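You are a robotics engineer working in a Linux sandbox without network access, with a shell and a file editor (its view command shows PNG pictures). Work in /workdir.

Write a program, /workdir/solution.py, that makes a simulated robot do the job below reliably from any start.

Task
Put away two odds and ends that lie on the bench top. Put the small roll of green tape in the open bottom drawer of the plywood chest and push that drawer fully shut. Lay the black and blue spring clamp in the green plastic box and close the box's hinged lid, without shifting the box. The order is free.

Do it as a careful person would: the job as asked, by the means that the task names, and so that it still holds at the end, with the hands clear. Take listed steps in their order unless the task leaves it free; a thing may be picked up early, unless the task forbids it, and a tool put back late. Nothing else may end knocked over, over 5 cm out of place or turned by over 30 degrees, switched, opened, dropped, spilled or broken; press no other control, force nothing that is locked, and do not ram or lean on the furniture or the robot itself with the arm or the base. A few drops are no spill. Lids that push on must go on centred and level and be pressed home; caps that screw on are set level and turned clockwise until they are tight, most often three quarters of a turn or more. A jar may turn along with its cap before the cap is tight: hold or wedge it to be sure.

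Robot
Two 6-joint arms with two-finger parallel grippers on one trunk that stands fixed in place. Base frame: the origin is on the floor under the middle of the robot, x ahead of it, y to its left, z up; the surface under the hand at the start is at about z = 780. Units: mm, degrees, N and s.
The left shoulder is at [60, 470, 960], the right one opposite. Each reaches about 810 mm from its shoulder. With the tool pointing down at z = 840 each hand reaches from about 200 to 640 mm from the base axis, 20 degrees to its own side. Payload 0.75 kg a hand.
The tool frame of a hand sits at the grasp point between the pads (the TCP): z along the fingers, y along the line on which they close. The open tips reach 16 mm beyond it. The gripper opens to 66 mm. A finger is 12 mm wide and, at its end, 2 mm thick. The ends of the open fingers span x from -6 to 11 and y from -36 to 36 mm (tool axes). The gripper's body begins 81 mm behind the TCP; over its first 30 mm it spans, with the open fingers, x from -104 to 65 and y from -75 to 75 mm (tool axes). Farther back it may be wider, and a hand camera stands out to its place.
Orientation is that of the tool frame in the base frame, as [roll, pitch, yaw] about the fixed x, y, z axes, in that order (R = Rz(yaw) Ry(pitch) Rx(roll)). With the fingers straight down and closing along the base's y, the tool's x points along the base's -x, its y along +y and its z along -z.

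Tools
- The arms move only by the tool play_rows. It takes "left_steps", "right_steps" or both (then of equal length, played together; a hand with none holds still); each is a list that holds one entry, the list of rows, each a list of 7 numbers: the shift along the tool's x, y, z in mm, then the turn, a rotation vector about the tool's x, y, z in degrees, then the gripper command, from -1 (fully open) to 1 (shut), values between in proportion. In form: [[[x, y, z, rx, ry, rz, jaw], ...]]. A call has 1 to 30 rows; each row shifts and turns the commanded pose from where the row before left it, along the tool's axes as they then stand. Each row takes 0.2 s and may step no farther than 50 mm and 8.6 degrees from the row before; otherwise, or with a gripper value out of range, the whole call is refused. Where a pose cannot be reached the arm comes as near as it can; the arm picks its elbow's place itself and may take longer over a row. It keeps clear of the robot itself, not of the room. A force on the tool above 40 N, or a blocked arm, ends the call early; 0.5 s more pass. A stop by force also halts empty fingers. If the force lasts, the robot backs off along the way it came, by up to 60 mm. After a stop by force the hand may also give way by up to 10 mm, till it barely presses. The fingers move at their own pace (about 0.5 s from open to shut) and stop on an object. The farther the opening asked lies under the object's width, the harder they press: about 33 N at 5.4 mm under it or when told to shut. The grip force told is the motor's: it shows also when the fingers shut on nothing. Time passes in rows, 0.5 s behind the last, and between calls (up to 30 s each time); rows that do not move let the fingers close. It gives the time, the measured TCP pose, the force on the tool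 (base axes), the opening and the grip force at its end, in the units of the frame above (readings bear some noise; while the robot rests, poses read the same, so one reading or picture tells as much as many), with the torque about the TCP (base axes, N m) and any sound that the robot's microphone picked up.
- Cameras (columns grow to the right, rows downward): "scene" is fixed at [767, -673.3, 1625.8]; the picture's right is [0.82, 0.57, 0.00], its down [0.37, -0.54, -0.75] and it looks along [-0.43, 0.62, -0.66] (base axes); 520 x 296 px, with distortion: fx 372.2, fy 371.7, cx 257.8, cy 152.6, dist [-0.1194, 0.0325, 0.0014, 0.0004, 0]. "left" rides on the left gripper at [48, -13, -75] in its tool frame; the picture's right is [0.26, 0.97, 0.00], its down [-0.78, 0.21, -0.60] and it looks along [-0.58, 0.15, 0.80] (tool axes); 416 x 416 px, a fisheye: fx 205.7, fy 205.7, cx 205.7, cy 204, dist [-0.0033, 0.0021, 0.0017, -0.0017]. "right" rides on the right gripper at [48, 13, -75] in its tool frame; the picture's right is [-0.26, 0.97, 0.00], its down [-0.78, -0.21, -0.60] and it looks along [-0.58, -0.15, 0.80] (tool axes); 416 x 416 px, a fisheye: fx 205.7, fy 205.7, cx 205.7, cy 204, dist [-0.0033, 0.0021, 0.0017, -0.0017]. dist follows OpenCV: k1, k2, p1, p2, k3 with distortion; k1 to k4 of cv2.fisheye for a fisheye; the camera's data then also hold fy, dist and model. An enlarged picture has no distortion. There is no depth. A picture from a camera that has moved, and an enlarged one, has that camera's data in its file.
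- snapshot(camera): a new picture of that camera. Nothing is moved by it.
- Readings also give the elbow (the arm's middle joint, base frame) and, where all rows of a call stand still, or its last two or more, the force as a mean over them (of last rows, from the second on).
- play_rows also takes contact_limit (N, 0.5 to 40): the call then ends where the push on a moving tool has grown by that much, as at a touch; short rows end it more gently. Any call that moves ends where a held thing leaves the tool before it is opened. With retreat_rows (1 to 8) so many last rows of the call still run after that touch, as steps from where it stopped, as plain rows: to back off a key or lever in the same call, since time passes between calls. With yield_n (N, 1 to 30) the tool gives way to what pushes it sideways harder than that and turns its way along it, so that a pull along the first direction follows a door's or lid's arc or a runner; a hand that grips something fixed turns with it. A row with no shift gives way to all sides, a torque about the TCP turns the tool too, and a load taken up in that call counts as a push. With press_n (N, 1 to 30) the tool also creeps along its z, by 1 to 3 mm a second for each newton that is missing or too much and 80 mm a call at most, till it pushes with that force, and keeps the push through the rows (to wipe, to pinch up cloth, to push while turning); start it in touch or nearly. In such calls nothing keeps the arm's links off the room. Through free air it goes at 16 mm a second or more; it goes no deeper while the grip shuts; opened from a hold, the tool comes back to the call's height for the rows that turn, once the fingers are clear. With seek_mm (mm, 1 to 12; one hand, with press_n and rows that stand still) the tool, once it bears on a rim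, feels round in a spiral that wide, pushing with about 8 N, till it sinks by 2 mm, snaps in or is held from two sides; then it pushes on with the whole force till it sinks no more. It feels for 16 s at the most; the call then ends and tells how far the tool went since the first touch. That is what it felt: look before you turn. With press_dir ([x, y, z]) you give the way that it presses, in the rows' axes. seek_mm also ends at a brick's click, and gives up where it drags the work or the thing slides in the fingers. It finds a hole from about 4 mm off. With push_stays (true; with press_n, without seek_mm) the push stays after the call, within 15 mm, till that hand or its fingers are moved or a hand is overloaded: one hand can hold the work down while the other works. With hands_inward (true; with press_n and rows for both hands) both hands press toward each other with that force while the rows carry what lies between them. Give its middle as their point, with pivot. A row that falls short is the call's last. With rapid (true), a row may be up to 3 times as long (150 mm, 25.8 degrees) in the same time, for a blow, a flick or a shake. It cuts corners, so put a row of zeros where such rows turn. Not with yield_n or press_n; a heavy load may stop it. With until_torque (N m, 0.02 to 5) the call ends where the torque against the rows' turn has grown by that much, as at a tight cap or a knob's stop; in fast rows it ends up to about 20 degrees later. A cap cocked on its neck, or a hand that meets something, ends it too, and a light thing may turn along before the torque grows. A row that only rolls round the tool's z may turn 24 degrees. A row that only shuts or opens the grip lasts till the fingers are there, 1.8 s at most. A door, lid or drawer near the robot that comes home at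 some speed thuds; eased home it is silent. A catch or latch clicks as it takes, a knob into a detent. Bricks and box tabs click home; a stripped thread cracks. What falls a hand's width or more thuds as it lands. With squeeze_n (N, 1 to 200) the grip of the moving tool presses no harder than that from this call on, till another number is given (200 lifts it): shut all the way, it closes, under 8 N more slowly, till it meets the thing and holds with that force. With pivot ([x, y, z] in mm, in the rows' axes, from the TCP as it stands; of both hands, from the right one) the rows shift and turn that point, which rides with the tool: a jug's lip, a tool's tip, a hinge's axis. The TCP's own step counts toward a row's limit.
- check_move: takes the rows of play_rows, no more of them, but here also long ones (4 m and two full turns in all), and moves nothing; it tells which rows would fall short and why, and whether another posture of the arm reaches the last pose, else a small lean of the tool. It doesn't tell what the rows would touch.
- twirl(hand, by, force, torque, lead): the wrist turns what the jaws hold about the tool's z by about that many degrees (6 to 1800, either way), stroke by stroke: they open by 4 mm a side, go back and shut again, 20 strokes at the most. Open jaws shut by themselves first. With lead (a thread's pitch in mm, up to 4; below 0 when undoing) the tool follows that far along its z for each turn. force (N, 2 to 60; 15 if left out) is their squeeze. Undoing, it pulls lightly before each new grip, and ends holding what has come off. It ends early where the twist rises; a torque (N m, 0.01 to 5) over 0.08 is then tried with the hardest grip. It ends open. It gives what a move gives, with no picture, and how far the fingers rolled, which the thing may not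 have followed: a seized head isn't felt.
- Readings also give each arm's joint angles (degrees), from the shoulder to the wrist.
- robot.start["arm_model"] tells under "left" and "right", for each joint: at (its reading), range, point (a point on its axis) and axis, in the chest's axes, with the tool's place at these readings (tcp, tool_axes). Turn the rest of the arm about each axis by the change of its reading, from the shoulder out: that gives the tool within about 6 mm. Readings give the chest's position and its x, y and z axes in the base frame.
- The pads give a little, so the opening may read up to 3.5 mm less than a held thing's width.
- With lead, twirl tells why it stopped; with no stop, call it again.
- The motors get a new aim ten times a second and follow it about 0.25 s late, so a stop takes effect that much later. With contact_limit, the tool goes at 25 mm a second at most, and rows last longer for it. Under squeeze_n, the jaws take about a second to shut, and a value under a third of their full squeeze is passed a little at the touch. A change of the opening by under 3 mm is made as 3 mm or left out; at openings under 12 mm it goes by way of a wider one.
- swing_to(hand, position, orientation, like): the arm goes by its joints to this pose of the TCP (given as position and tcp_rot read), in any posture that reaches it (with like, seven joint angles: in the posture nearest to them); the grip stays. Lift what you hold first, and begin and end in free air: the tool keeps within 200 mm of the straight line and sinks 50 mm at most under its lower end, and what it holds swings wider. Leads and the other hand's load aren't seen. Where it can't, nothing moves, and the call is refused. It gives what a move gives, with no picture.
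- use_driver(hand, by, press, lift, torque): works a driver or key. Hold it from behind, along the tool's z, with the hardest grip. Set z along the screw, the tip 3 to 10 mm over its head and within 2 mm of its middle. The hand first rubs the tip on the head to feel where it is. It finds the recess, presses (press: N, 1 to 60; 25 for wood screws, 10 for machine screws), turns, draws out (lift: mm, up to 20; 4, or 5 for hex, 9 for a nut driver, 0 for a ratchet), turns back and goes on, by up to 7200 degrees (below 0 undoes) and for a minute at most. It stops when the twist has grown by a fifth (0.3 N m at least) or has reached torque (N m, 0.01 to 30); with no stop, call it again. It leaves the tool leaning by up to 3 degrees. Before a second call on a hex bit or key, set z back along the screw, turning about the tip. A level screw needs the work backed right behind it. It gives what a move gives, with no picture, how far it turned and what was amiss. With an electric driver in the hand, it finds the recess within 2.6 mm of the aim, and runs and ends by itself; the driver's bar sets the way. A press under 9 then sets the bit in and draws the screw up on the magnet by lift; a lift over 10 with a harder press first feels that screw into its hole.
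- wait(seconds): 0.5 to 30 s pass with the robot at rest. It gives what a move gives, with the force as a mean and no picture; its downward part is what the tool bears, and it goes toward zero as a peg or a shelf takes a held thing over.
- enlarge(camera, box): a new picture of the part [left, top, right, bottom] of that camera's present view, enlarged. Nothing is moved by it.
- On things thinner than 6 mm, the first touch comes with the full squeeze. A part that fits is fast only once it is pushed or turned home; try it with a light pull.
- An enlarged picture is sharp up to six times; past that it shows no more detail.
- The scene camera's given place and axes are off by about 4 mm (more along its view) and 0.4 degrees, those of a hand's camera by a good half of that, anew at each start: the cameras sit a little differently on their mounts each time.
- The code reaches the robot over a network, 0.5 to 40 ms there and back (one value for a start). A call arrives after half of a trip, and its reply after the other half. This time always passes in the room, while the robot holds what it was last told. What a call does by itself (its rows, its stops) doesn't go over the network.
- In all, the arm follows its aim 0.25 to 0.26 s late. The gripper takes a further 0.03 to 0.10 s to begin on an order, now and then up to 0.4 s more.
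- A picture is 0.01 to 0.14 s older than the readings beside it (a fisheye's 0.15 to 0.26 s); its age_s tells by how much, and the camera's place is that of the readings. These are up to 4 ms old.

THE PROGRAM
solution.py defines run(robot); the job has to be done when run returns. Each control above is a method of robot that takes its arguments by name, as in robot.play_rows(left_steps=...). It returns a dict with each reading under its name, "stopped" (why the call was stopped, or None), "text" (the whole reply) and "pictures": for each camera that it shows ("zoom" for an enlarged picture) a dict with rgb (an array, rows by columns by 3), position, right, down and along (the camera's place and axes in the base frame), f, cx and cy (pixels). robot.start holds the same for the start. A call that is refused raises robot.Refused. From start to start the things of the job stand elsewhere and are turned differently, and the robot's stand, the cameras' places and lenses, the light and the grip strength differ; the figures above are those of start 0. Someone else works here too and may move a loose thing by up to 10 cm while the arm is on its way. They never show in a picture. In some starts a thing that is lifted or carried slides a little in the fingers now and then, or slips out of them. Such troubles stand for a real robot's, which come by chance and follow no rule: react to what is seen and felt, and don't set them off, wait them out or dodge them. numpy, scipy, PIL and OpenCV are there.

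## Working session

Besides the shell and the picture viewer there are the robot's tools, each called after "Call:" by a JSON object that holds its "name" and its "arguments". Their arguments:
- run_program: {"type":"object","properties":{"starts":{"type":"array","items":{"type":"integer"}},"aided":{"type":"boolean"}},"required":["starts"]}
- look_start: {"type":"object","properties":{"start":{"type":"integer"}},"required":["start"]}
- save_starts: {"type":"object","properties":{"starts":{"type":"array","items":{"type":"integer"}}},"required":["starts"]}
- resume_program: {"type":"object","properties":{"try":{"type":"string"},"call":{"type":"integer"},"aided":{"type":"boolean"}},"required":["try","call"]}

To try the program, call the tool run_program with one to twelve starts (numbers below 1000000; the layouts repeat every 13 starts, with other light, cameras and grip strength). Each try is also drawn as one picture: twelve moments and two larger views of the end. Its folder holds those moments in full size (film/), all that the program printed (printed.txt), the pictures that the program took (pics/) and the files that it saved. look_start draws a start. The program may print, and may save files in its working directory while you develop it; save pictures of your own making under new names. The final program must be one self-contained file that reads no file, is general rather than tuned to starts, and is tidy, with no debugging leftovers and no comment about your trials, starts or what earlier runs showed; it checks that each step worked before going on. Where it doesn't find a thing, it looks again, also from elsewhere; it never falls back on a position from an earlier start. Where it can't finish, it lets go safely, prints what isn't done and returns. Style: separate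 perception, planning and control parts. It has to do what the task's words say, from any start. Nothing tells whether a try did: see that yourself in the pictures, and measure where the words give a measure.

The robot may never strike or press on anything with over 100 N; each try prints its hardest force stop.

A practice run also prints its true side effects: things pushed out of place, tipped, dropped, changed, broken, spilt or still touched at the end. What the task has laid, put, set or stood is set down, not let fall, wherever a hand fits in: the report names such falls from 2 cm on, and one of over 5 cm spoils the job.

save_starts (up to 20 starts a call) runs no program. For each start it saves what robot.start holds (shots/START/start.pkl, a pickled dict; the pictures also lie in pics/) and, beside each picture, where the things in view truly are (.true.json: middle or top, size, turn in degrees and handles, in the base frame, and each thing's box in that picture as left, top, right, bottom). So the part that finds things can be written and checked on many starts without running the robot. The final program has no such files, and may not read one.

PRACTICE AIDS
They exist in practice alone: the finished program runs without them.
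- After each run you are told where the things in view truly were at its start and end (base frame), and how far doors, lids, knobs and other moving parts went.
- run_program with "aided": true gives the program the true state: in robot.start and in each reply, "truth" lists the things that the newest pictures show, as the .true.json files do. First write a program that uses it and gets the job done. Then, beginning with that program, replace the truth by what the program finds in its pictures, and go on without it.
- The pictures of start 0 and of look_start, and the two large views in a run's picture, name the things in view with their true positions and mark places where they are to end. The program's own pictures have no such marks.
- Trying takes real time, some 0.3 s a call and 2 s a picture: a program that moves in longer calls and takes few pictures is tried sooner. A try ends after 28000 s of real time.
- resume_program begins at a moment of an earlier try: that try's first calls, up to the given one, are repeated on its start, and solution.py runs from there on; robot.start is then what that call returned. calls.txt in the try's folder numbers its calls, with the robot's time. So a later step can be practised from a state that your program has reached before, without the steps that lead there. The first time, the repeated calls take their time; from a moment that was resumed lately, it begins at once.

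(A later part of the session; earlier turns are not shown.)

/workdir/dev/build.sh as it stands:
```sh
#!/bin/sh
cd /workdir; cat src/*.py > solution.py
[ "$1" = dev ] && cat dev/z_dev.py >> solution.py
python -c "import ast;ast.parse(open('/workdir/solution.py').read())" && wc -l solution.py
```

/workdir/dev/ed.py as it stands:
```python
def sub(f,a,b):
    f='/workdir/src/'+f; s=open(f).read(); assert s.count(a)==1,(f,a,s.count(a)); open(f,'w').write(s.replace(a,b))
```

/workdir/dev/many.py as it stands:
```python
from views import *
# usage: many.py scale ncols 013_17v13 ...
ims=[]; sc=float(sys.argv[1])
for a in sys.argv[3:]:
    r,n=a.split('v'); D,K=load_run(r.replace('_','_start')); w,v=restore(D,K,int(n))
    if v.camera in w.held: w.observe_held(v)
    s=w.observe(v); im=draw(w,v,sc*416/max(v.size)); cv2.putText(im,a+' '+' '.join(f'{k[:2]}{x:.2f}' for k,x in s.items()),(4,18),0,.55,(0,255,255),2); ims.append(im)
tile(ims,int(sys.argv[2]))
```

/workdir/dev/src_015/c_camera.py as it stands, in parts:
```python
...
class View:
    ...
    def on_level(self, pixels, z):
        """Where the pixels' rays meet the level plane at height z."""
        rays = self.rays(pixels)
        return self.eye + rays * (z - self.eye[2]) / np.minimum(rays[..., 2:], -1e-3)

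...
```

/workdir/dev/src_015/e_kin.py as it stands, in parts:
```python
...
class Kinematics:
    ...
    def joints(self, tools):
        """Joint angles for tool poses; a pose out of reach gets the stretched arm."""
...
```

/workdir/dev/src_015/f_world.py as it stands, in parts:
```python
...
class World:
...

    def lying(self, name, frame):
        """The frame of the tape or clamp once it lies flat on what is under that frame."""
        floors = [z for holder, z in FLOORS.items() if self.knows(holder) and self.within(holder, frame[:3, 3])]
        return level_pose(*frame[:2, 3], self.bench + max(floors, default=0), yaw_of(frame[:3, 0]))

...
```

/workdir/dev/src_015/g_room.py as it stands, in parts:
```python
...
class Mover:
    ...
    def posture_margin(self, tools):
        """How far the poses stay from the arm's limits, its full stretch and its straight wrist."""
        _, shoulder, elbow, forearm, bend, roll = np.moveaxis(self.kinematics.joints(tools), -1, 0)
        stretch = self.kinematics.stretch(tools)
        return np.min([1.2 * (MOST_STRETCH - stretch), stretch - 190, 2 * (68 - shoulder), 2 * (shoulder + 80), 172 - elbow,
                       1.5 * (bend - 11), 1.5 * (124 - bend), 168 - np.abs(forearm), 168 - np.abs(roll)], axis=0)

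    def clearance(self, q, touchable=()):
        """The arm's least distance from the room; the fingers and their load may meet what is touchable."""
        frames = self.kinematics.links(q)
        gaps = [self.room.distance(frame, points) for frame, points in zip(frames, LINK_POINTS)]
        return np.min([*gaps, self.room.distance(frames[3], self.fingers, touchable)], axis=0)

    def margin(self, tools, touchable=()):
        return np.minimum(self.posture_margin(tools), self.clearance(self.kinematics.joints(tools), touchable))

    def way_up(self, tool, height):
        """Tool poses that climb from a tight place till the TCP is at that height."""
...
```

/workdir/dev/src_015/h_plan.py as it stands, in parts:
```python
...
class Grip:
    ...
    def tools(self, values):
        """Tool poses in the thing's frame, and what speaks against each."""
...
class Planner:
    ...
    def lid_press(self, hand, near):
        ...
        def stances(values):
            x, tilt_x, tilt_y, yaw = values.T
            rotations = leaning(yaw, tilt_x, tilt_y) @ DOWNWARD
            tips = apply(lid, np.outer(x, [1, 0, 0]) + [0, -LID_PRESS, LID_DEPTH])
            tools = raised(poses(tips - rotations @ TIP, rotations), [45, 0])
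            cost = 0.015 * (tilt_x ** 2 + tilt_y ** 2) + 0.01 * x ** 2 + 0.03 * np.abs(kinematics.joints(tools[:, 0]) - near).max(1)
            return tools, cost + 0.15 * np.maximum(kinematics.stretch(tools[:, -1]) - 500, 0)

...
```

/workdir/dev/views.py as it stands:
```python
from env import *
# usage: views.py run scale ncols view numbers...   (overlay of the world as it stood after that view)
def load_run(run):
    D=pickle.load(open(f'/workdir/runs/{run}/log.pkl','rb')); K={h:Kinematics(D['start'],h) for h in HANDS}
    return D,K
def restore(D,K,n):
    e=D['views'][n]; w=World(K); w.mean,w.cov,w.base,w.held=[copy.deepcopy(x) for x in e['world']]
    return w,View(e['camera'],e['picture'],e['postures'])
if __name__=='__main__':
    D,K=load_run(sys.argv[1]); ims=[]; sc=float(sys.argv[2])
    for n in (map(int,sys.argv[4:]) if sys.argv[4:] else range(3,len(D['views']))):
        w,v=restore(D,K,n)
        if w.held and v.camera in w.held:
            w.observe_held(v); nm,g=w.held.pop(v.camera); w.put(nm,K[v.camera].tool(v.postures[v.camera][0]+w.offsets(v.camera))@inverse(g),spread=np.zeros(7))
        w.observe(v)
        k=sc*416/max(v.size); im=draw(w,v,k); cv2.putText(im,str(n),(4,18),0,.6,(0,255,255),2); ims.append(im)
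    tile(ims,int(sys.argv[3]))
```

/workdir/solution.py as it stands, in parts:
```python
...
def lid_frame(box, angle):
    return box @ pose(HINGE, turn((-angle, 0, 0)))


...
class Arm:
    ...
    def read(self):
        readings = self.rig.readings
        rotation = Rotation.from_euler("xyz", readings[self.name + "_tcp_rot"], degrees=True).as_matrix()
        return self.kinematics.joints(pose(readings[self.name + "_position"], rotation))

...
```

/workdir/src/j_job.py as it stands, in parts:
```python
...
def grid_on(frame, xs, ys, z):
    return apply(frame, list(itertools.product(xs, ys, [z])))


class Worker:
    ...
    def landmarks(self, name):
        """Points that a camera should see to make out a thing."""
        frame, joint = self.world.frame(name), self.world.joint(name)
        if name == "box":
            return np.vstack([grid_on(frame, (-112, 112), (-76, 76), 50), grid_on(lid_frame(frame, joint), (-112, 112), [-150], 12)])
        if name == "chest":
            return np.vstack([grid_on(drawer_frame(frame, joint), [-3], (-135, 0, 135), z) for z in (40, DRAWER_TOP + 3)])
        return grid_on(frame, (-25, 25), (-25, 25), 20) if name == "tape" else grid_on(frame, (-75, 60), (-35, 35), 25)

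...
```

```bash
cd /workdir/dev && python - <<'E'
from ed import sub
sub('h_plan.py','''            cost = 0.015 * (tilt_x ** 2 + tilt_y ** 2) + 0.01 * x ** 2 + 0.03 * np.abs(kinematics.joints(tools[:, 0]) - near).max(1)
''','''            swing = np.abs(kinematics.joints(tools[:, 0]) - near).max(1)
            cost = 0.015 * (tilt_x ** 2 + tilt_y ** 2) + 0.01 * x ** 2 + 0.03 * swing
''')
sub('j_job.py','''            return np.vstack([grid_on(frame, (-112, 112), (-76, 76), 50), grid_on(lid_frame(frame, joint), (-112, 112), [-150], 12)])
''','''            return np.vstack([grid_on(frame, (-112, 112), (-76, 76), 50),
                              grid_on(lid_frame(frame, joint), (-112, 112), [-150], 12)])
''')
E
cd .. && cat src/c_camera.py src/e_kin.py; cat dev/z_dev.py; sh dev/build.sh; python -m pyflakes solution.py 2>&1 | head
```

```text
# --------------------------------------------------------------------------
# Perception: pictures
# --------------------------------------------------------------------------

# How strongly each colour shows in each colour channel; None is the background.
LEVELS = {
    "green": {"green": 1.0},
    "blue": {"blue": 1.0},
    "wood": {"wood": 1.0, "panel": -0.3},
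}
MIXES = {"green": (-0.5, 1.0, -0.5), "blue": (-0.5, -0.5, 1.0), "wood": (1.0, 0.0, -1.0)}
FULL_CONTRAST = {"green": 25.0, "blue": 25.0, "wood": 45.0}


class View:
    """One picture with its camera; postures holds each arm's joint readings and opening."""

    def __init__(self, camera, picture, postures):
        self.camera, self.postures = camera, postures
        self.eye = np.array(picture["position"], float)
        self.axes = np.array([picture["right"], picture["down"], picture["along"]], float)
        self.focal = np.array([picture["f"], picture.get("fy", picture["f"])])
        self.centre = np.array([picture["cx"], picture["cy"]])
        self.model = picture.get("model")
        self.dist = np.array(picture.get("dist", np.zeros(5)), float)
        self.rgb = np.asarray(picture["rgb"], np.float32)
        self.size = np.array(self.rgb.shape[1::-1])
        self.channels = {}

    def project(self, points):
        local = (np.asarray(points, float) - self.eye) @ self.axes.T
        flat, depth = local[..., :2], local[..., 2:]
        if self.model == "fisheye":
            radius = np.linalg.norm(flat, axis=-1, keepdims=True) + 1e-9
            angle = np.arctan2(radius, depth)
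            flat = flat / radius * angle * self._fisheye_gain(np.minimum(angle, 1.3))
        else:
            flat = flat / np.maximum(depth, 1e-3)
            if self.model:
                flat = flat + self._distortion(np.clip(flat, -1.5, 1.5))
        return flat * self.focal + self.centre

    def rays(self, pixels):
        flat = (np.asarray(pixels, float) - self.centre) / self.focal
        if self.model == "fisheye":
            angle = bent = np.linalg.norm(flat, axis=-1, keepdims=True) + 1e-9
            for _ in range(4):
                angle = bent / self._fisheye_gain(angle)
            return np.concatenate([flat / bent * np.sin(angle), np.cos(angle)], -1) @ self.axes
        straight = flat
        for _ in range(8 if self.model else 0):
            straight = flat - self._distortion(straight)
        return unit(np.concatenate([straight, np.ones_like(flat[..., :1])], -1)) @ self.axes

    def _fisheye_gain(self, angle):
        return np.polyval([*self.dist[3::-1], 1.0], angle ** 2)

    def _distortion(self, flat):
        k1, k2, p1, p2, k3 = self.dist
        x, y = flat[..., 0], flat[..., 1]
        r2 = x * x + y * y
        gain = r2 * (k1 + r2 * (k2 + r2 * k3))
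        return np.stack([x * gain + 2 * p1 * x * y + p2 * (r2 + 2 * x * x),
                         y * gain + 2 * p2 * x * y + p1 * (r2 + 2 * y * y)], -1)

    def on_level(self, pixels, z):
        """Where the pixels' rays meet the level plane at height z."""
        rays = self.rays(pixels)
        return self.eye + rays * (z - self.eye[2]) / np.minimum(rays[..., 2:], -1e-3)

    def inside(self, pixels, margin=2.0):
        ok = np.all((pixels >= margin) & (pixels <= self.size - 1 - margin), axis=-1)
        if self.model == "fisheye":
            ok &= np.linalg.norm((pixels - self.centre) / self.focal, axis=-1) < 1.04
        return ok

    def channel(self, name, blur=0.8):
        if (name, blur) not in self.channels:
            self.channels[name, blur] = cv2.GaussianBlur(self.rgb @ np.float32(MIXES[name]), (0, 0), blur)
        return self.channels[name, blur]

    def blobs(self, colour, least):
        """Middles and pixel counts of the patches in which green or blue clearly leads."""
        rgb = cv2.GaussianBlur(self.rgb, (0, 0), 0.7)
        index = 1 if colour == "green" else 2
        lead = (rgb[..., index] - np.delete(rgb, index, 2).max(2)) / (rgb.max(2) + 25.0)
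        _, _, stats, middles = cv2.connectedComponentsWithStats((lead > least).astype(np.uint8))
        return middles[1:], stats[1:, cv2.CC_STAT_AREA]


def sample(image, pixels):
    """Interpolated values of an image at a two-dimensional array of pixels."""
    pixels = np.clip(pixels, -1e4, 1e4).astype(np.float32)
    return cv2.remap(image, pixels[..., 0], pixels[..., 1], cv2.INTER_LINEAR, borderMode=cv2.BORDER_REPLICATE)


def first_hits(parts, eye, rays):
    """Distance to, and colour of, the first of the placed solids that each ray meets."""
    distance = np.full(len(rays), np.inf)
    colours = np.full(len(rays), None, object)
    for solid, frame in parts:
        reach = solid.hit(apply(inverse(frame), eye), rays @ frame[:3, :3])
        nearer = reach < distance
        distance[nearer], colours[nearer] = reach[nearer], solid.colour
    return distance, colours


class Edges:
    """The visible colour borders of a placed model in one view, and where they show."""

    def __init__(self, view, parts, others, channel, spacing):
        self.view, self.channel = view, channel
        self.coloured = [index for index, (solid, _) in enumerate(parts) if solid.colour == channel != "wood"]
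        levels = LEVELS[channel]
        found = []
        for index, (solid, frame) in enumerate(parts):
            if solid.colour != "dark":
                local, tangents, outward = solid.outline(apply(inverse(frame), view.eye), spacing)
                found.append((np.full(len(local), index), local, apply(frame, local), tangents @ frame[:3, :3].T,
                              outward @ frame[:3, :3].T, np.full(len(local), levels.get(solid.colour, 0.0))))
        part, local, points, tangents, outward, level = map(np.concatenate, zip(*found))
        distance = np.linalg.norm(points - view.eye, axis=1)
        beside = points + outward * (1.5 * distance / view.focal[0])[:, None]
        behind, colours = first_hits(parts + others, view.eye, unit(beside - view.eye))
        before, _ = first_hits(parts + others, view.eye, unit(points - view.eye))
        step = level - np.array([levels.get(colour, 0.0) for colour in colours])
        pixels = view.project(points)
        normals = unit(view.project(points + tangents) - pixels)[:, ::-1] * [1, -1]
        normals *= (np.sign(np.sum(normals * (view.project(beside) - pixels), 1)) * np.sign(step))[:, None]
        keep = (step != 0) & (np.minimum(behind, before) > distance - 6) & view.inside(pixels)
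        self.share_in_view = keep.sum() / max(1, (step != 0).sum())
        self.part, self.local, self.points = part[keep], local[keep], points[keep]
        self.pixels, self.normals, self.strong = pixels[keep], normals[keep], np.abs(step[keep]) > 0.5
        self.mm_per_pixel = distance[keep] / view.focal[0]
        self.noise = np.hypot(0.6, 0.7 / self.mm_per_pixel)
        self.found = np.zeros(len(self.part), bool)
        self.offsets = np.zeros(len(self.part))

    def __len__(self):
        return len(self.part)

    def contrast(self, pixels, blur):
        """For each row of trial pixels, the summed evidence (up to 1 a point) of the borders."""
        image = self.view.channel(self.channel, blur)
        drop = sample(image, pixels - 1.5 * blur * self.normals) - sample(image, pixels + 1.5 * blur * self.normals)
        return np.sum(np.tanh(drop / FULL_CONTRAST[self.channel]) * self.view.inside(pixels), -1)

    def search(self, reach):
        """Look along each normal for the border, up to reach times the point's noise away."""
        reach = reach * self.noise
        shifts = np.arange(-int(reach.max()) - 3, int(reach.max()) + 4, dtype=float)
        line = self.pixels[:, None] + shifts[:, None] * self.normals[:, None]
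        along = self.normals[:, None, ::-1] * [1, -1]
        profile = np.mean([sample(self.view.channel(self.channel), line + k * along) for k in (-1.2, 0, 1.2)], 0)
        drop, shifts = (profile[:, :-2] - profile[:, 2:]) / 2, shifts[1:-1]
        peaks = (drop >= np.roll(drop, 1, 1)) & (drop >= np.roll(drop, -1, 1))
        peaks &= (np.abs(shifts) <= reach[:, None]) & self.view.inside(line[:, 1:-1])
        merit = np.where(peaks, drop * (1 - 0.5 * (shifts / reach[:, None]) ** 2), -1.0)
        best = np.clip(merit.argmax(1), 1, len(shifts) - 2)
        rows = np.arange(len(best))
        left, top, right = (drop[rows, best + k] for k in (-1, 0, 1))
        self.offsets = shifts[best] + np.clip((right - left) / (2 * (2 * top - left - right) + 1e-6), -0.5, 0.5)
        self.found = (merit[rows, best] > 0) & (top > 2.5)

    def shown_at(self, frames):
        """The pixels of the border points with the model's parts at these frames."""
        frames = np.asarray(frames)[self.part]
        return self.view.project(np.einsum("nij,nj->ni", frames[:, :3, :3], self.local) + frames[:, :3, 3])

    def misses(self, pixels):
        """How far, in units of noise, such pixels lie from the borders found."""
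        return (np.sum((pixels - self.pixels) * self.normals, -1) - self.offsets) / self.noise

    def met(self):
        return self.found & (np.abs(self.offsets) < 1.8 * self.noise)

    def support(self):
        """The share of the clear borders that show where the model has them; no coloured part may be missing."""
        met = self.met()
        shares = [met[self.part == part].mean() + 0.3 for part in self.coloured if np.sum(self.part == part) >= 8]
        return min([(met & self.strong).sum() / max(1, self.strong.sum()), *shares])

    def evidence(self):
        return np.sum(np.where(self.met(), 1.0, -0.6) * self.strong)


# --------------------------------------------------------------------------
# Planning: the arms' kinematics
# --------------------------------------------------------------------------

LINK_TO_TOOL = np.array([[0.0, 0.0, 1.0], [0.0, 1.0, 0.0], [-1.0, 0.0, 0.0]])
ELBOW_OFFSET = np.degrees(np.arctan2(60.0, 300.0))


def about(axis, angles):
    """Rotation matrices about a coordinate axis, for an array of angles."""
    c, s = np.cos(np.radians(angles)), np.sin(np.radians(angles))
    i, j = (axis + 1) % 3, (axis + 2) % 3
    matrices = np.zeros(np.shape(angles) + (3, 3))
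    matrices[..., axis, axis] = 1.0
    matrices[..., i, i] = matrices[..., j, j] = c
    matrices[..., j, i], matrices[..., i, j] = s, -s
    return matrices


def poses(positions, rotations):
    shape = np.broadcast_shapes(np.shape(positions)[:-1], np.shape(rotations)[:-2])
    frames = np.zeros(shape + (4, 4))
    frames[..., :3, :3], frames[..., :3, 3], frames[..., 3, 3] = rotations, positions, 1.0
    return frames


class Kinematics:
    """One arm. Joints: waist, shoulder, elbow, forearm roll, wrist bend, hand roll."""

    def __init__(self, start, name):
        model = start["arm_model"][name]
        points = np.array(model["point"], float)
        self.shoulder = points[1] + [0.0, 0.0, start["chest position"][2]]
        self.upper = np.linalg.norm(points[3] - points[1])
        self.fore = np.linalg.norm(points[5] - points[3])
        self.hand = np.linalg.norm(np.array(model["tcp"]) - points[5])

    def links(self, q):
        """Frames of the forearm, the wrist housing, the wrist link (all at the wrist) and the tool."""
        q = np.moveaxis(np.asarray(q, float), -1, 0)
        waist = about(2, q[0])
        forearm = waist @ about(1, q[1] + q[2] - 90.0)
        housing = forearm @ about(0, q[3])
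        link = housing @ about(1, q[4])
        tool = link @ about(0, q[5]) @ LINK_TO_TOOL
        wrist = self.shoulder + self.upper * (waist @ about(1, q[1] + ELBOW_OFFSET))[..., 2] + self.fore * forearm[..., 0]
        return poses(wrist, forearm), poses(wrist, housing), poses(wrist, link), poses(wrist + self.hand * tool[..., 2], tool)

    def tool(self, q):
        return self.links(q)[3]

    def slopes(self, q, point=(0, 0, 0)):
        """How a point of the tool moves with each joint, in mm a degree."""
        places = (self.tool(q + np.vstack([np.zeros(6), 0.01 * np.eye(6)])) @ np.append(point, 1))[:, :3]
        return (places[1:] - places[0]) / 0.01

    def stretch(self, tools):
        """Distance from the shoulder to the wrist."""
        return np.linalg.norm(tools[..., :3, 3] - self.hand * tools[..., :3, 2] - self.shoulder, axis=-1)

    def joints(self, tools):
        """Joint angles for tool poses; a pose out of reach gets the stretched arm."""
        x, y, z = np.moveaxis(tools[..., :3, 3] - self.hand * tools[..., :3, 2] - self.shoulder, -1, 0)
        reach = np.clip(np.sqrt(x * x + y * y + z * z), 50.0, self.upper + self.fore)
        rise = np.degrees(np.arctan2(z, np.hypot(x, y)))
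        at_shoulder, at_wrist = (np.degrees(np.arccos(np.clip((a * a + reach ** 2 - b * b) / (2 * a * reach), -1, 1)))
                                 for a, b in ((self.upper, self.fore), (self.fore, self.upper)))
        waist = np.degrees(np.arctan2(y, x))
        shoulder = 90.0 - rise - at_shoulder - ELBOW_OFFSET
        elbow = at_shoulder + at_wrist + ELBOW_OFFSET
        forearm = about(2, waist) @ about(1, shoulder + elbow - 90.0)
        m = np.swapaxes(forearm, -1, -2) @ tools[..., :3, :3] @ LINK_TO_TOOL.T
        wrist = np.degrees([np.arctan2(m[..., 1, 0], -m[..., 2, 0]), np.arccos(np.clip(m[..., 0, 0], -1, 1)),
                            np.arctan2(m[..., 0, 1], m[..., 0, 2])])
        return np.stack([waist, shoulder, elbow, *wrist], -1)




# ---- development logging (not part of the final program)
import pickle, traceback, time as _time
_LOG = open("log.txt", "w"); _DATA = dict(calls=[], views=[])
np.set_printoptions(precision=1, suppress=True, linewidth=220)
_JOB = [None]
def _log(*a):
    t = _JOB[0].rig.readings.get("time") if _JOB[0] else 0
    print(f"[{len(_DATA['calls'])} {t:.0f}s]", *a, file=_LOG, flush=True)
def _truth_frames(T):
    T = {t["name"]: t for t in T}; out = {}
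    if 'green box' in T and 'top' in T['green box']: b = T['green box']; out['box'] = level_pose(*b['top'][:2], 780, b['yaw'])
    if 'spare insulating tape' in T: t = T['spare insulating tape']; out['tape'] = level_pose(*t['centre'][:2], t['centre'][2] - 9, 0)
    if 'spring clamp' in T: c = T['spring clamp']; out['clamp'] = level_pose(*c['centre'][:2], c['centre'][2] - 12, c.get('yaw', 0)) @ pose((8, -22.5, 0))
    return out
def _state(w):
    s = ""
    for n in w.base:
        F = w.frame(n); s += f" {n[:2]}({F[0,3]:.0f},{F[1,3]:.0f},{F[2,3]:.0f}" + (f",{yaw_of(F[:3,0]):.0f}d" if n != "tape" else "") + (f",j{w.joint(n):.1f}" if n in FLOORS else f",t{np.degrees(np.arccos(min(1,F[2,2]))):.0f}" * bool(F[2,2] < .9999)) + ")"
    return s
def _wrap(cls, name, after=None, before=None):
    f = getattr(cls, name)
    def g(self, *a, **k):
        if before: before(self, *a, **k)
        r = f(self, *a, **k)
        if after: after(self, r, *a, **k)
        return r
    setattr(cls, name, g)
def _call_after(rig, r, tool, **k):
    keep = {a: b for a, b in r.items() if a != "pictures"}
    arms = {h: (a.aim.copy(), a.goal.copy(), a.slack.copy()) for h, a in _JOB[0].arms.items()} if _JOB[0] else {}
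    _DATA["calls"].append((tool, k, keep, arms))
    snd = re.findall(r"heard: .*", r["text"])
    if r.get("stopped") or snd: _log("  !!", (r.get("stopped") or "")[:110], snd)
_wrap(Rig, "call", _call_after)
def _view_after(job, v, camera, picture):
    v.number = len(_DATA["views"]); w = job.world
    _DATA["views"].append(dict(camera=camera, picture=picture, postures=v.postures, world=(w.mean.copy(), w.cov.copy(), dict(w.base), dict(w.held)), truth=job.rig.readings.get("truth"), call=len(_DATA["calls"])))
_wrap(Job, "_view", _view_after)
def _obs_after(w, r, view, names=None):
    if _JOB[0] and w is _JOB[0].world: _log(f" obs v{view.number} {view.camera}", {k[:2]: round(float(x), 2) for k, x in r.items()}, _state(w))
_wrap(World, "observe", _obs_after)
_old = {}
def _held_after(w, r, view):
    d = inverse(_old["g"]) @ w.held[view.camera][1]; d = inverse(inverse(_old["g"])) @ inverse(w.held[view.camera][1])
    _log(f" held v{view.number}", r, d[:3, 3], turn_vector(d[:3, :3]))
_wrap(World, "observe_held", _held_after, lambda w, view: _old.update(g=w.held[view.camera][1]))
_find = find
def find(w, views, name, **k):
    r = _find(w, views, name, **k); _log(f" find v{views[0].number}+{len(views)-1}", name, r, _state(w)); return r
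def _plan_after(tag):
    def f(p, r, *a, **k):
        T = r.poses if r.poses.ndim == 2 else r.poses[3] @ r.poses[2] if tag == "transfer" else r.poses[-1]
        if r.margin > -12: _log(f" plan {tag} {r.hand} margin {r.margin:.0f} merit {r.merit:.0f} at", T[:3, 3].round(), f"tilt {np.degrees(np.arccos(-T[2,2])):.0f}", (type(a[2]).__name__, GRIPS[a[1].name].index(a[1]), a[3:]) if tag == "transfer" else "", k or "")
    return f
for _n in ("transfer", "drawer_push", "lid_push", "lid_press", "viewpoint"): _wrap(Planner, _n, _plan_after(_n))
_wrap(Mover, "route", lambda m, r, a, b: (len(r[0]) > 2 or r[1] > 2) and _log(f" route vias {len(r[0]) - 2} lack {r[1]:.0f}"))
_follow = Arm.follow
def _follow_logged(arm, waypoints, pace, touching=False, **k):
    try: return _follow(arm, waypoints, pace, touching, **k)
    finally:
        T = arm.kinematics.tool(np.asarray(waypoints)[-1])
        _log(f"  {arm.name[0]} to", T[:3, 3].round(), "miss", arm.miss(T), "F", arm.force.round(), f"w{arm.width:.1f} d{arm.kinematics.stretch(arm.kinematics.tool(arm.read)):.0f}", "T" if touching else "")
Arm.follow = _follow_logged
_pd = Arm.press_down
def _pd_logged(a, forces, done):
    def d(): _log("  press at", apply(a.tool, TIP), "F", a.force); return done()
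    _pd(a, forces, d)
Arm.press_down = _pd_logged
_wrap(Arm, "feel", lambda a, r, d, l: _log("  feel", round(l), r, "at", a.tool[:3, 3], "F", a.force))
_wrap(Arm, "set_opening", lambda a, r, o: _log("  opening", o, "->", a.width))
for _n in ("take", "set_down", "shut_drawer", "shut_lid", "locate", "withdraw", "survey", "recover", "tip_lid", "press_lid"):
    if hasattr(Job, _n): _wrap(Job, _n, None, (lambda n: lambda j, *a, **k: _log(n.upper(), *[x for x in a if isinstance(x, str)]))(_n))
_wrap(Job, "__init__", lambda j, r, robot: _JOB.__setitem__(0, j))
_sb = Setback.__init__
def _sb_init(self, *a): _sb(self, *a); _log("SETBACK", a[0][:100]); _DATA.setdefault("setbacks", []).append(a[0][:60])
Setback.__init__ = _sb_init
_run = run
def run(robot):
    _DATA["start"] = {k: v for k, v in robot.start.items() if k != "pictures"}; t = _time.process_time()
    try: _run(robot)
    except Exception: _log(traceback.format_exc()); print("EXC", traceback.format_exc()[-300:])
    w = _JOB[0].world
    _log("END cpu", round(_time.process_time() - t), "offsets", w.offsets("left"), w.offsets("right"), "bench", round(w.bench, 1))
    if _DATA.get("setbacks"): print(_DATA["setbacks"])
    pickle.dump(_DATA, open("log.pkl", "wb"))
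2055 solution.py
python3.13: No module named pyflakes
```

```bash
cd /workdir/dev && export OMP_NUM_THREADS=1 && (timeout 500 python mock.py 1 > /tmp/m1.txt 2>&1 & timeout 500 python mock.py 12 "{'slip':.02}" > /tmp/m2.txt 2>&1; wait); tail -15 /tmp/m1.txt; echo ------; tail -15 /tmp/m2.txt
```

```text
1 tape in True drawer 0 clamp in True lid 0 {'gap': (5, 'left', 88)} 58s /tmp/mock6726
------
12 tape in True drawer 0 clamp in True lid 0 {'gap': (7, 'left', 20)} 84s /tmp/mock6727
```

```bash
cd /workdir && sh dev/build.sh && python - <<'E'
import ast,re,collections
s=open('solution.py').read(); t=ast.parse(s)
defs=[]
for n in ast.walk(t):
    if isinstance(n,(ast.FunctionDef,ast.ClassDef)): defs.append(n.name)
for n in t.body:
    if isinstance(n,ast.Assign):
        for x in ast.walk(n.targets[0]):
            if isinstance(x,ast.Name): defs.append(x.id)
c=collections.Counter(defs)
for d in c:
    if len(re.findall(r'\b'+d+r'\b',s))<=c[d]: print('unused',d)
E
grep -n "on_level\|\.margin(\|open(\|print(" solution.py; grep -n "#" solution.py | grep -v -- "-----"
```

```text
2055 solution.py
unused __len__
302:    def on_level(self, pixels, z):
599:    def on_level(self, view, pixels, z):
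771:    places = world.on_level(view, middles, world.bench + z)
842:        points = world.on_level(view, np.array(trio), heights[..., None])
1332:                margins.append(goal.floor_map.margin(carried(frames, OUTLINES[name])).min(1) + 4)
1342:                margins.append(goal.floor_map.margin(hand_points).min(1) + 12)
2051:                print(f"Not done: {undone} ({setbacks[name] or 'too many tries'}).")
26:# Geometry
144:# Models of the things and of the robot
149:# Tape and clamp: origin on their underside; the clamp's under its pivot, x toward its jaws.
152:CLAMP_PADS = np.array([[57.0, 0.0, 14.0], [-61.5, 38.5, 14.0], [-61.5, -38.5, 14.0]])  # the blue jaws and handles
154:# Box: origin under its middle, y toward the hinge. The lid's frame sits on the hinge.
157:# Chest: origin on the bench under the middle of its face, x into it.
158:# The drawer's frame lies farther out by the opening.
172:# The jaws' pad is a wedge here, as its inner face lies in deep shade.
184:# Boxes round each thing for planning: what it is, whether it moves with the lid or drawer, its bounds.
185:# The last two of the chest keep the arms over whatever low things lie beside it.
218:# Boxes round the forearm, the wrist housing, the wrist link and the hand, in their frames.
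226:# Cross-sections of a finger: z, extent along x, extent outward from the pad.
238:# Perception: pictures
241:# How strongly each colour shows in each colour channel; None is the background.
424:# Planning: the arms' kinematics
501:# Perception: one estimate of the things' places and of the robot's own errors
506:# Spreads of a thing's values: shift along x, y, z, turn about x, y, z, and its joint.
518:    **dict.fromkeys(HANDS, (1.2, 1.2, 1.5, 2.4, 2.2, 2.8, 1.7, 1.7, 1.7, 0.2, 0.2, 0.2)),  # six joints, then the camera
520:# Together, the joints' offsets may turn a working hand by degrees, but they move its TCP by only some millimetres.
544:        self.held = {}  # hand: the thing's name and the tool's pose in its frame
761:# Perception: finding things anew
900:# Perception: bare places to set things down on
972:# Planning: free space
1159:# Planning: grasps, places to set things down, pushes and looks
1197:# The usual grips come first: the tape by its wall, the clamp across both arms before its pivot.
1198:# The others serve tape that stands on its edge or lies in a tight place, and a clamp of which only a handle is free.
1450:# Control
1453:BRISK, CALM, GENTLE = 28.0, 12.0, 7.0  # mm a row
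1454:JOINT_STIFFNESS = np.array([43.0, 265.0, 227.0, 10.4, 37.0, 10.4])  # N m a radian
1455:PRESS_SHARES = np.array([1.0, 1.0, 1.0, 0.6, 0.7, 0.6])  # friction keeps a part of a push from the wrist
1628:# The job
1650:        self.fresh = None  # a holder that has just been located, and the camera that saw it
1798:        self.grip = None  # the grip that the fingers were last shut in
```

```bash
cd /workdir/dev && grep -n "on_level\|\.margin(" mock.py views.py many.py z_dev.py env.py; python - <<'E'
from ed import sub
sub('c_camera.py','''    def on_level(self, pixels, z):
        """Where the pixels' rays meet the level plane at height z."""
        rays = self.rays(pixels)
        return self.eye + rays * (z - self.eye[2]) / np.minimum(rays[..., 2:], -1e-3)

''','')
sub('g_room.py','''    def margin(self, tools, touchable=()):
        return np.minimum(self.posture_margin(tools), self.clearance(self.kinematics.joints(tools), touchable))

''','')
E
cd .. && sh dev/build.sh && python - <<'E'
import ast,re,collections
s=open('/workdir/solution.py').read(); t=ast.parse(s)
# attributes used
used=collections.Counter(n.attr for n in ast.walk(t) if isinstance(n,ast.Attribute) and isinstance(n.ctx,ast.Load))
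names=collections.Counter(n.id for n in ast.walk(t) if isinstance(n,ast.Name) and isinstance(n.ctx,ast.Load))
for n in ast.walk(t):
    if isinstance(n,ast.FunctionDef):
        if not used[n.name] and not names[n.name] and not n.name.startswith('__'): print('fn',n.name)
        loads={x.id for x in ast.walk(n) if isinstance(x,ast.Name) and isinstance(x.ctx,ast.Load)}
        for a in n.args.args:
            if a.arg not in loads and a.arg!='self': print('arg',n.name,a.arg)
        for x in ast.walk(n):
            if isinstance(x,ast.Name) and isinstance(x.ctx,ast.Store) and x.id not in loads and x.id!='_': print('var',n.name,x.id)
    if isinstance(n,ast.Attribute) and isinstance(n.ctx,ast.Store) and not used[n.attr]: print('attr',n.attr)
E
cd dev; export OMP_NUM_THREADS=1; (timeout 500 python mock.py 3 > /tmp/m1.txt 2>&1 & timeout 500 python mock.py 8 "{'move':'box'}" > /tmp/m2.txt 2>&1; wait); tail -5 /tmp/m1.txt /tmp/m2.txt
```

```text
2047 solution.py
fn run
arg lying nametail: option used in invalid context -- 5
```

```bash
cd /workdir && cat /tmp/m1.txt /tmp/m2.txt; grep -n "lying(" src/*.py dev/mock.py dev/z_dev.py dev/views.py dev/many.py dev/mkresume.py; sed -i -E 's/def lying\(self, name, frame\)/def lying(self, frame)/; s/\.lying\((name|"clamp"|"tape"), /.lying(/' src/*.py; grep -n "lying(" src/*.py
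```

```text
3 tape in True drawer 0 clamp in True lid 0 {'gap': (11, 'right', 145)} 75s /tmp/mock6780
8 tape in True drawer 0 clamp in True lid 0 {'gap': (-14, 'right', 86)} 39s /tmp/mock6781
src/f_world.py:146:    def lying(self, name, frame):
src/f_world.py:152:        return name in FLOORS or np.abs(self.frame(name) - self.lying(name, self.frame(name)))[2] @ [60, 60, 0, 1] < 8
src/f_world.py:331:                yield *slide_search(world, view, "clamp", world.lying("clamp", frame), 0, (12, 12), 4), 0
src/f_x_floor.py:7:            world.put("tape", world.lying("tape", pose(place)))
src/h_plan.py:170:                lowest = carried(takes[:, 1], taker.fingers[:8])[..., 2].min(1) - self.world.lying(name, start)[2, 3]
src/j_job.py:181:            self.world.put(name, self.world.lying(name, self.arms[hand].tool @ inverse(grasp)))
src/j_job.py:203:        self.world.put(name, self.world.lying(name, self.arms[hand].tool @ inverse(grasp)))
dev/mock.py:50:        n=s.held[1]; s.T[n][0]=s.world().lying(n,s.T[n][0]); s.held=None
dev/mkresume.py:22:    job.arms[hand].opening = 0.0; job.grip = GRIPS[name][0]; w.put(name, w.lying(name, job.arms[hand].tool))
src/f_world.py:146:    def lying(self, frame):
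src/f_world.py:152:        return name in FLOORS or np.abs(self.frame(name) - self.lying(self.frame(name)))[2] @ [60, 60, 0, 1] < 8
src/f_world.py:331:                yield *slide_search(world, view, "clamp", world.lying(frame), 0, (12, 12), 4), 0
src/f_x_floor.py:7:            world.put("tape", world.lying(pose(place)))
src/h_plan.py:170:                lowest = carried(takes[:, 1], taker.fingers[:8])[..., 2].min(1) - self.world.lying(start)[2, 3]
src/j_job.py:181:            self.world.put(name, self.world.lying(self.arms[hand].tool @ inverse(grasp)))
src/j_job.py:203:        self.world.put(name, self.world.lying(self.arms[hand].tool @ inverse(grasp)))
```

```bash
cd /workdir && sed -i 's/\.lying(n,/.lying(/' dev/mock.py dev/t19.py dev/t23.py dev/t21.py; sed -i 's/w.lying(name, /w.lying(/' dev/mkresume.py; cat dev/mock.py; grep -n "^\[\(7[0-9]\|8[0-9]\|9[0-9]\) " /tmp/mock6781/log.txt | cut -c1-200
```

```text
"""Kinematic mock with flat-shaded rendering of the models: smoke test of solution.py's logic. usage: mock.py start [fault]"""
import sys,os,pickle,copy,time,numpy as np,cv2
sys.path.insert(0,'/workdir/dev'); from cam import truth,start
import env as E
from env import pose,apply,inverse,turn,Rotation,HANDS,unit,shifted,UP
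COL={'green':(60,150,70),'cream':(220,210,170),'blue':(60,90,200),'dark':(40,40,42),'wood':(190,130,60),'panel':(190,195,205),None:(140,133,122)}
class Robot:
    class Refused(Exception): pass
    def __init__(s,i,faults):
        st=start(i); s.K={h:E.Kinematics(st,h) for h in HANDS}; s.faults=faults; s.rng=np.random.default_rng(i+int(os.environ.get('SEED',0))*100)
        s.T={n:list(v) for n,v in E.true_frames(truth(i)).items()}; s.r={k:v for k,v in st.items() if k!='pictures'}
        s.q={h:s.K[h].joints(E.rpose(st,h)) for h in HANDS}; s.w={h:66. for h in HANDS}; s.cmd={}; s.held=None; s.pics=st['pictures']; s.worst={}; s.clicked=False
        s.mount={h:inverse(E.rpose(st,h))@pose(st['pictures'][h]['position'],np.array([st['pictures'][h][k] for k in('right','down','along')]).T) for h in HANDS}
        for h in HANDS: s.hold(h)
        s.start=dict(s.r,pictures={c:s.pic(c) for c in('scene',*HANDS)})
    def sag(s,h,q): return E.Arm._sag_and_band(type('A',(),{'kinematics':s.K[h]}),q)
    def hold(s,h): s.cmd[h]=s.K[h].tool(s.q[h]-s.sag(h,s.q[h])[0])
    def pic(s,c,box=None):
        p={k:v for k,v in s.pics[c].items() if k!='rgb'}; H,W=s.pics[c]['rgb'].shape[:2]
        if c!='scene': F=s.K[c].tool(s.q[c])@s.mount[c]; p.update(position=F[:3,3],right=F[:3,0],down=F[:3,1],along=F[:3,2])
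        if box is not None:
            k=416/max(box[2]-box[0],box[3]-box[1]); W,H=int((box[2]-box[0])*k),int((box[3]-box[1])*k); p.pop('dist'); p.pop('model'); p.pop('fy')
            p.update(f=p['f']*k,cx=(p['cx']-box[0])*k,cy=(p['cy']-box[1])*k)
        v=E.View(c,dict(p,rgb=np.zeros((H,W,3))),{h:(s.q[h],s.w[h]) for h in HANDS}); px=np.stack(np.meshgrid(np.arange(W),np.arange(H)),-1).reshape(-1,2); rays=v.rays(px)
        parts=E.World(s.K).robot_parts(v,np.eye(4))
        for n,(F,j) in s.T.items():
            if n in s.faults.get('hide',()): continue
            if n=='chest':
                Dr=E.drawer_frame(F,j); parts+=[(E.DRAWER[0],Dr)]+[(E.block(*b,'wood'),Dr) for b in(((13,26),(-130,130),(15,190)),((13,300),(-130,130),(15,26)),((13,300),(-130,-117),(15,190)),((13,300),(117,130),(15,190)))]+[(c_,F) for c_ in E.CARCASS]
            elif n=='box': parts+=[(E.LID,E.lid_frame(F,j)),(E.Solid(np.vstack([E.ring(100,64,19,0),E.ring(102,66,21,4)]),'green'),F)]; 
            else: parts+=E.placed_parts(n,F,j)
        d=np.full(len(rays),np.inf); im=np.tile(np.array(COL[None],float),(len(rays),1))
        F=s.T['box'][0]; t=E.BOX.hit(apply(inverse(F),v.eye),rays@F[:3,:3]); im[t<np.inf]=COL['green']; d[t<np.inf]=t[t<np.inf]+200
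        for so,F in parts:
            C=apply(F,so.corners); m=C.mean(0); R=np.linalg.norm(C-m,axis=1).max(); D=np.linalg.norm(m-v.eye)
            i=np.flatnonzero(rays@unit(m-v.eye)>np.sqrt(1-(R/D)**2)) if D>R else np.arange(len(rays))
            t=so.hit(apply(inverse(F),v.eye),rays[i]@F[:3,:3]); k=t<d[i]; d[i[k]]=t[k]; im[i[k]]=COL[so.colour]
        p['rgb']=np.clip(cv2.GaussianBlur(im.reshape(H,W,3),(0,0),.7)+s.rng.normal(0,2,(H,W,3)),0,255).astype(np.uint8); return p
    def reply(s,stopped=None,text='',**k):
        for h in HANDS:
            T=s.K[h].tool(s.q[h]); s.r.update({h+'_position':T[:3,3],h+'_tcp_rot':Rotation.from_matrix(T[:3,:3]).as_euler('xyz',degrees=True),h+'_grip_width':s.w[h]})
        return dict(s.r,stopped=stopped,text=text,**k)
    def snapshot(s,camera): return s.reply(pictures={camera:s.pic(camera)})
    def enlarge(s,camera,box): return s.reply(pictures={'zoom':s.pic(camera,box)})
    def world(s):
        w=E.World(s.K)
        for n,(F,j) in s.T.items(): w.put(n,F,j)
        return w
    def drop(s):
        n=s.held[1]; s.T[n][0]=s.world().lying(s.T[n][0]); s.held=None
    def play_rows(s,left_steps=None,right_steps=None,contact_limit=None):
        h='left' if left_steps else 'right'; text=''
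        for row in (left_steps or right_steps)[0]:
            assert np.linalg.norm(row[:3])<=50 and np.linalg.norm(row[3:6])<=8.6 and abs(row[6])<=1
            s.r['time']+=.2; s.cmd[h]=s.cmd[h]@pose(row[:3],turn(row[3:6])); c=s.K[h].joints(s.cmd[h]); sag,band=s.sag(h,c+s.sag(h,c)[0]); s.q[h]=np.clip(s.q[h],c+sag-band,c+sag+band)
            T=s.K[h].tool(s.q[h]); want=(1-row[6])*33; tip=apply(T,E.TIP)
            if s.held and s.held[0]==h:
                s.T[s.held[1]][0]=T@s.held[2]
                if want>0: s.drop(); s.w[h]=want
                elif s.rng.random()<s.faults.get('slip',0): s.drop(); s.w[h]=0; s.hold(h); return s.reply('the held thing left the tool')
            else:
                if want==0 and s.w[h]>0:
                    for n,wd,pt in(('tape',13.3,None),('clamp',53,(22,0,12))):
                        l=apply(inverse(s.T[n][0]),tip)
                        if (abs(np.hypot(*l[:2])-23)<10 if n=='tape' else np.linalg.norm((l-pt)[:2])<16) and l[2]<16 and n not in s.faults.get('stuck',()): s.held=(h,n,inverse(T)@s.T[n][0]); want=wd
                s.w[h]=want
                for n in('tape','clamp','box'):
                    if s.faults.get('move')==n and np.linalg.norm(tip-s.T[n][0][:3,3])<220: s.faults.pop('move'); s.T[n][0]=shifted(s.T[n][0],s.faults.get('by',(-40,-30,0)))
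            if s.w[h]==0:
                F,j=s.T['chest']; l=apply(inverse(F),tip)
                if abs(l[1])<130 and 15<l[2]<203 and -j<l[0]<-j+25:
                    new=max(-l[0],s.faults.get('jam',0)); 
                    if s.world().contains('chest','tape'): s.T['tape'][0]=shifted(s.T['tape'][0],(j-new)*F[:3,0])
                    s.T['chest'][1]=new
                    if -l[0]<new-1: s.q[h]=s.K[h].joints(shifted(T,(-l[0]-new)*F[:3,0])); s.hold(h); return s.reply('contact')
                F,j=s.T['box']; l=apply(inverse(E.lid_frame(F,j)),tip)
                if abs(l[0])<100 and -140<l[1]<-60 and 10<l[2]<27:
                    j-=np.degrees((27-l[2])/116); s.T['box'][1]=j if j>60 else 2.6 if j>0 or s.faults.get('noclick') else 0
                    if s.T['box'][1]==0 and not s.clicked: s.clicked=True; text='heard: click'
                    if j<0: s.q[h]=s.K[h].joints(shifted(T,(27-l[2])*UP))
            if contact_limit and tip[2]<785: s.hold(h); return s.reply('contact')
            w=s.world(); R=E.Room(w,without=s.held[1] if s.held else None); g=float(E.Mover(s.K[h],R,s.w[h],None).clearance(s.q[h],('floor','item','lid','face') ))
            if g<s.worst.get('gap',(99,))[0]: s.worst['gap']=(round(g),h,round(s.r['time']))
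        return s.reply(text=text)
if __name__=='__main__':
    os.makedirs(f'/tmp/mock{os.getpid()}',exist_ok=True); os.chdir(f'/tmp/mock{os.getpid()}')
    for i in map(int,sys.argv[1].split(',')):
        ns={}; exec(compile(open('/workdir/solution.py').read(),'solution.py','exec'),ns); r=Robot(i,eval(sys.argv[2]) if sys.argv[2:] else {}); t=time.time(); ns['run'](r); w=r.world()
        print(i,'tape in',w.contains('chest','tape'),'drawer %.0f'%r.T['chest'][1],'clamp in',w.contains('box','clamp'),'lid %.0f'%r.T['box'][1],r.worst,'%.0fs'%(time.time()-t),os.getcwd())grep: /tmp/mock6781/log.txt: No such file or directory
```

```bash
cd /workdir && sh dev/build.sh && cd dev && export OMP_NUM_THREADS=1 && (timeout 500 python mock.py 5 "{'slip':.02,'move':'tape'}" > /tmp/m1.txt 2>&1 & timeout 500 python mock.py 7 "{'hide':['clamp']}" > /tmp/m2.txt 2>&1; wait); cat /tmp/m1.txt /tmp/m2.txt; cd ..; rm -rf dev/src_019; cp -r src dev/src_019; cp solution.py dev/solution_019.py; md5sum solution.py; tail -5 solution.py
```

```text
2047 solution.py
5 tape in True drawer 0 clamp in True lid 0 {'gap': (10, 'right', 93)} 28s /tmp/mock6845
Not done: the clamp isn't in the box and the box's lid isn't closed (the clamp can't be seen).
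7 tape in True drawer 0 clamp in False lid 105 {'gap': (22, 'left', 29)} 96s /tmp/mock6844
37a47fa443d1c7b89567c240f60023b9  solution.py
                print(f"Not done: {undone} ({setbacks[name] or 'too many tries'}).")


def run(robot):
    Job(robot).do()
```

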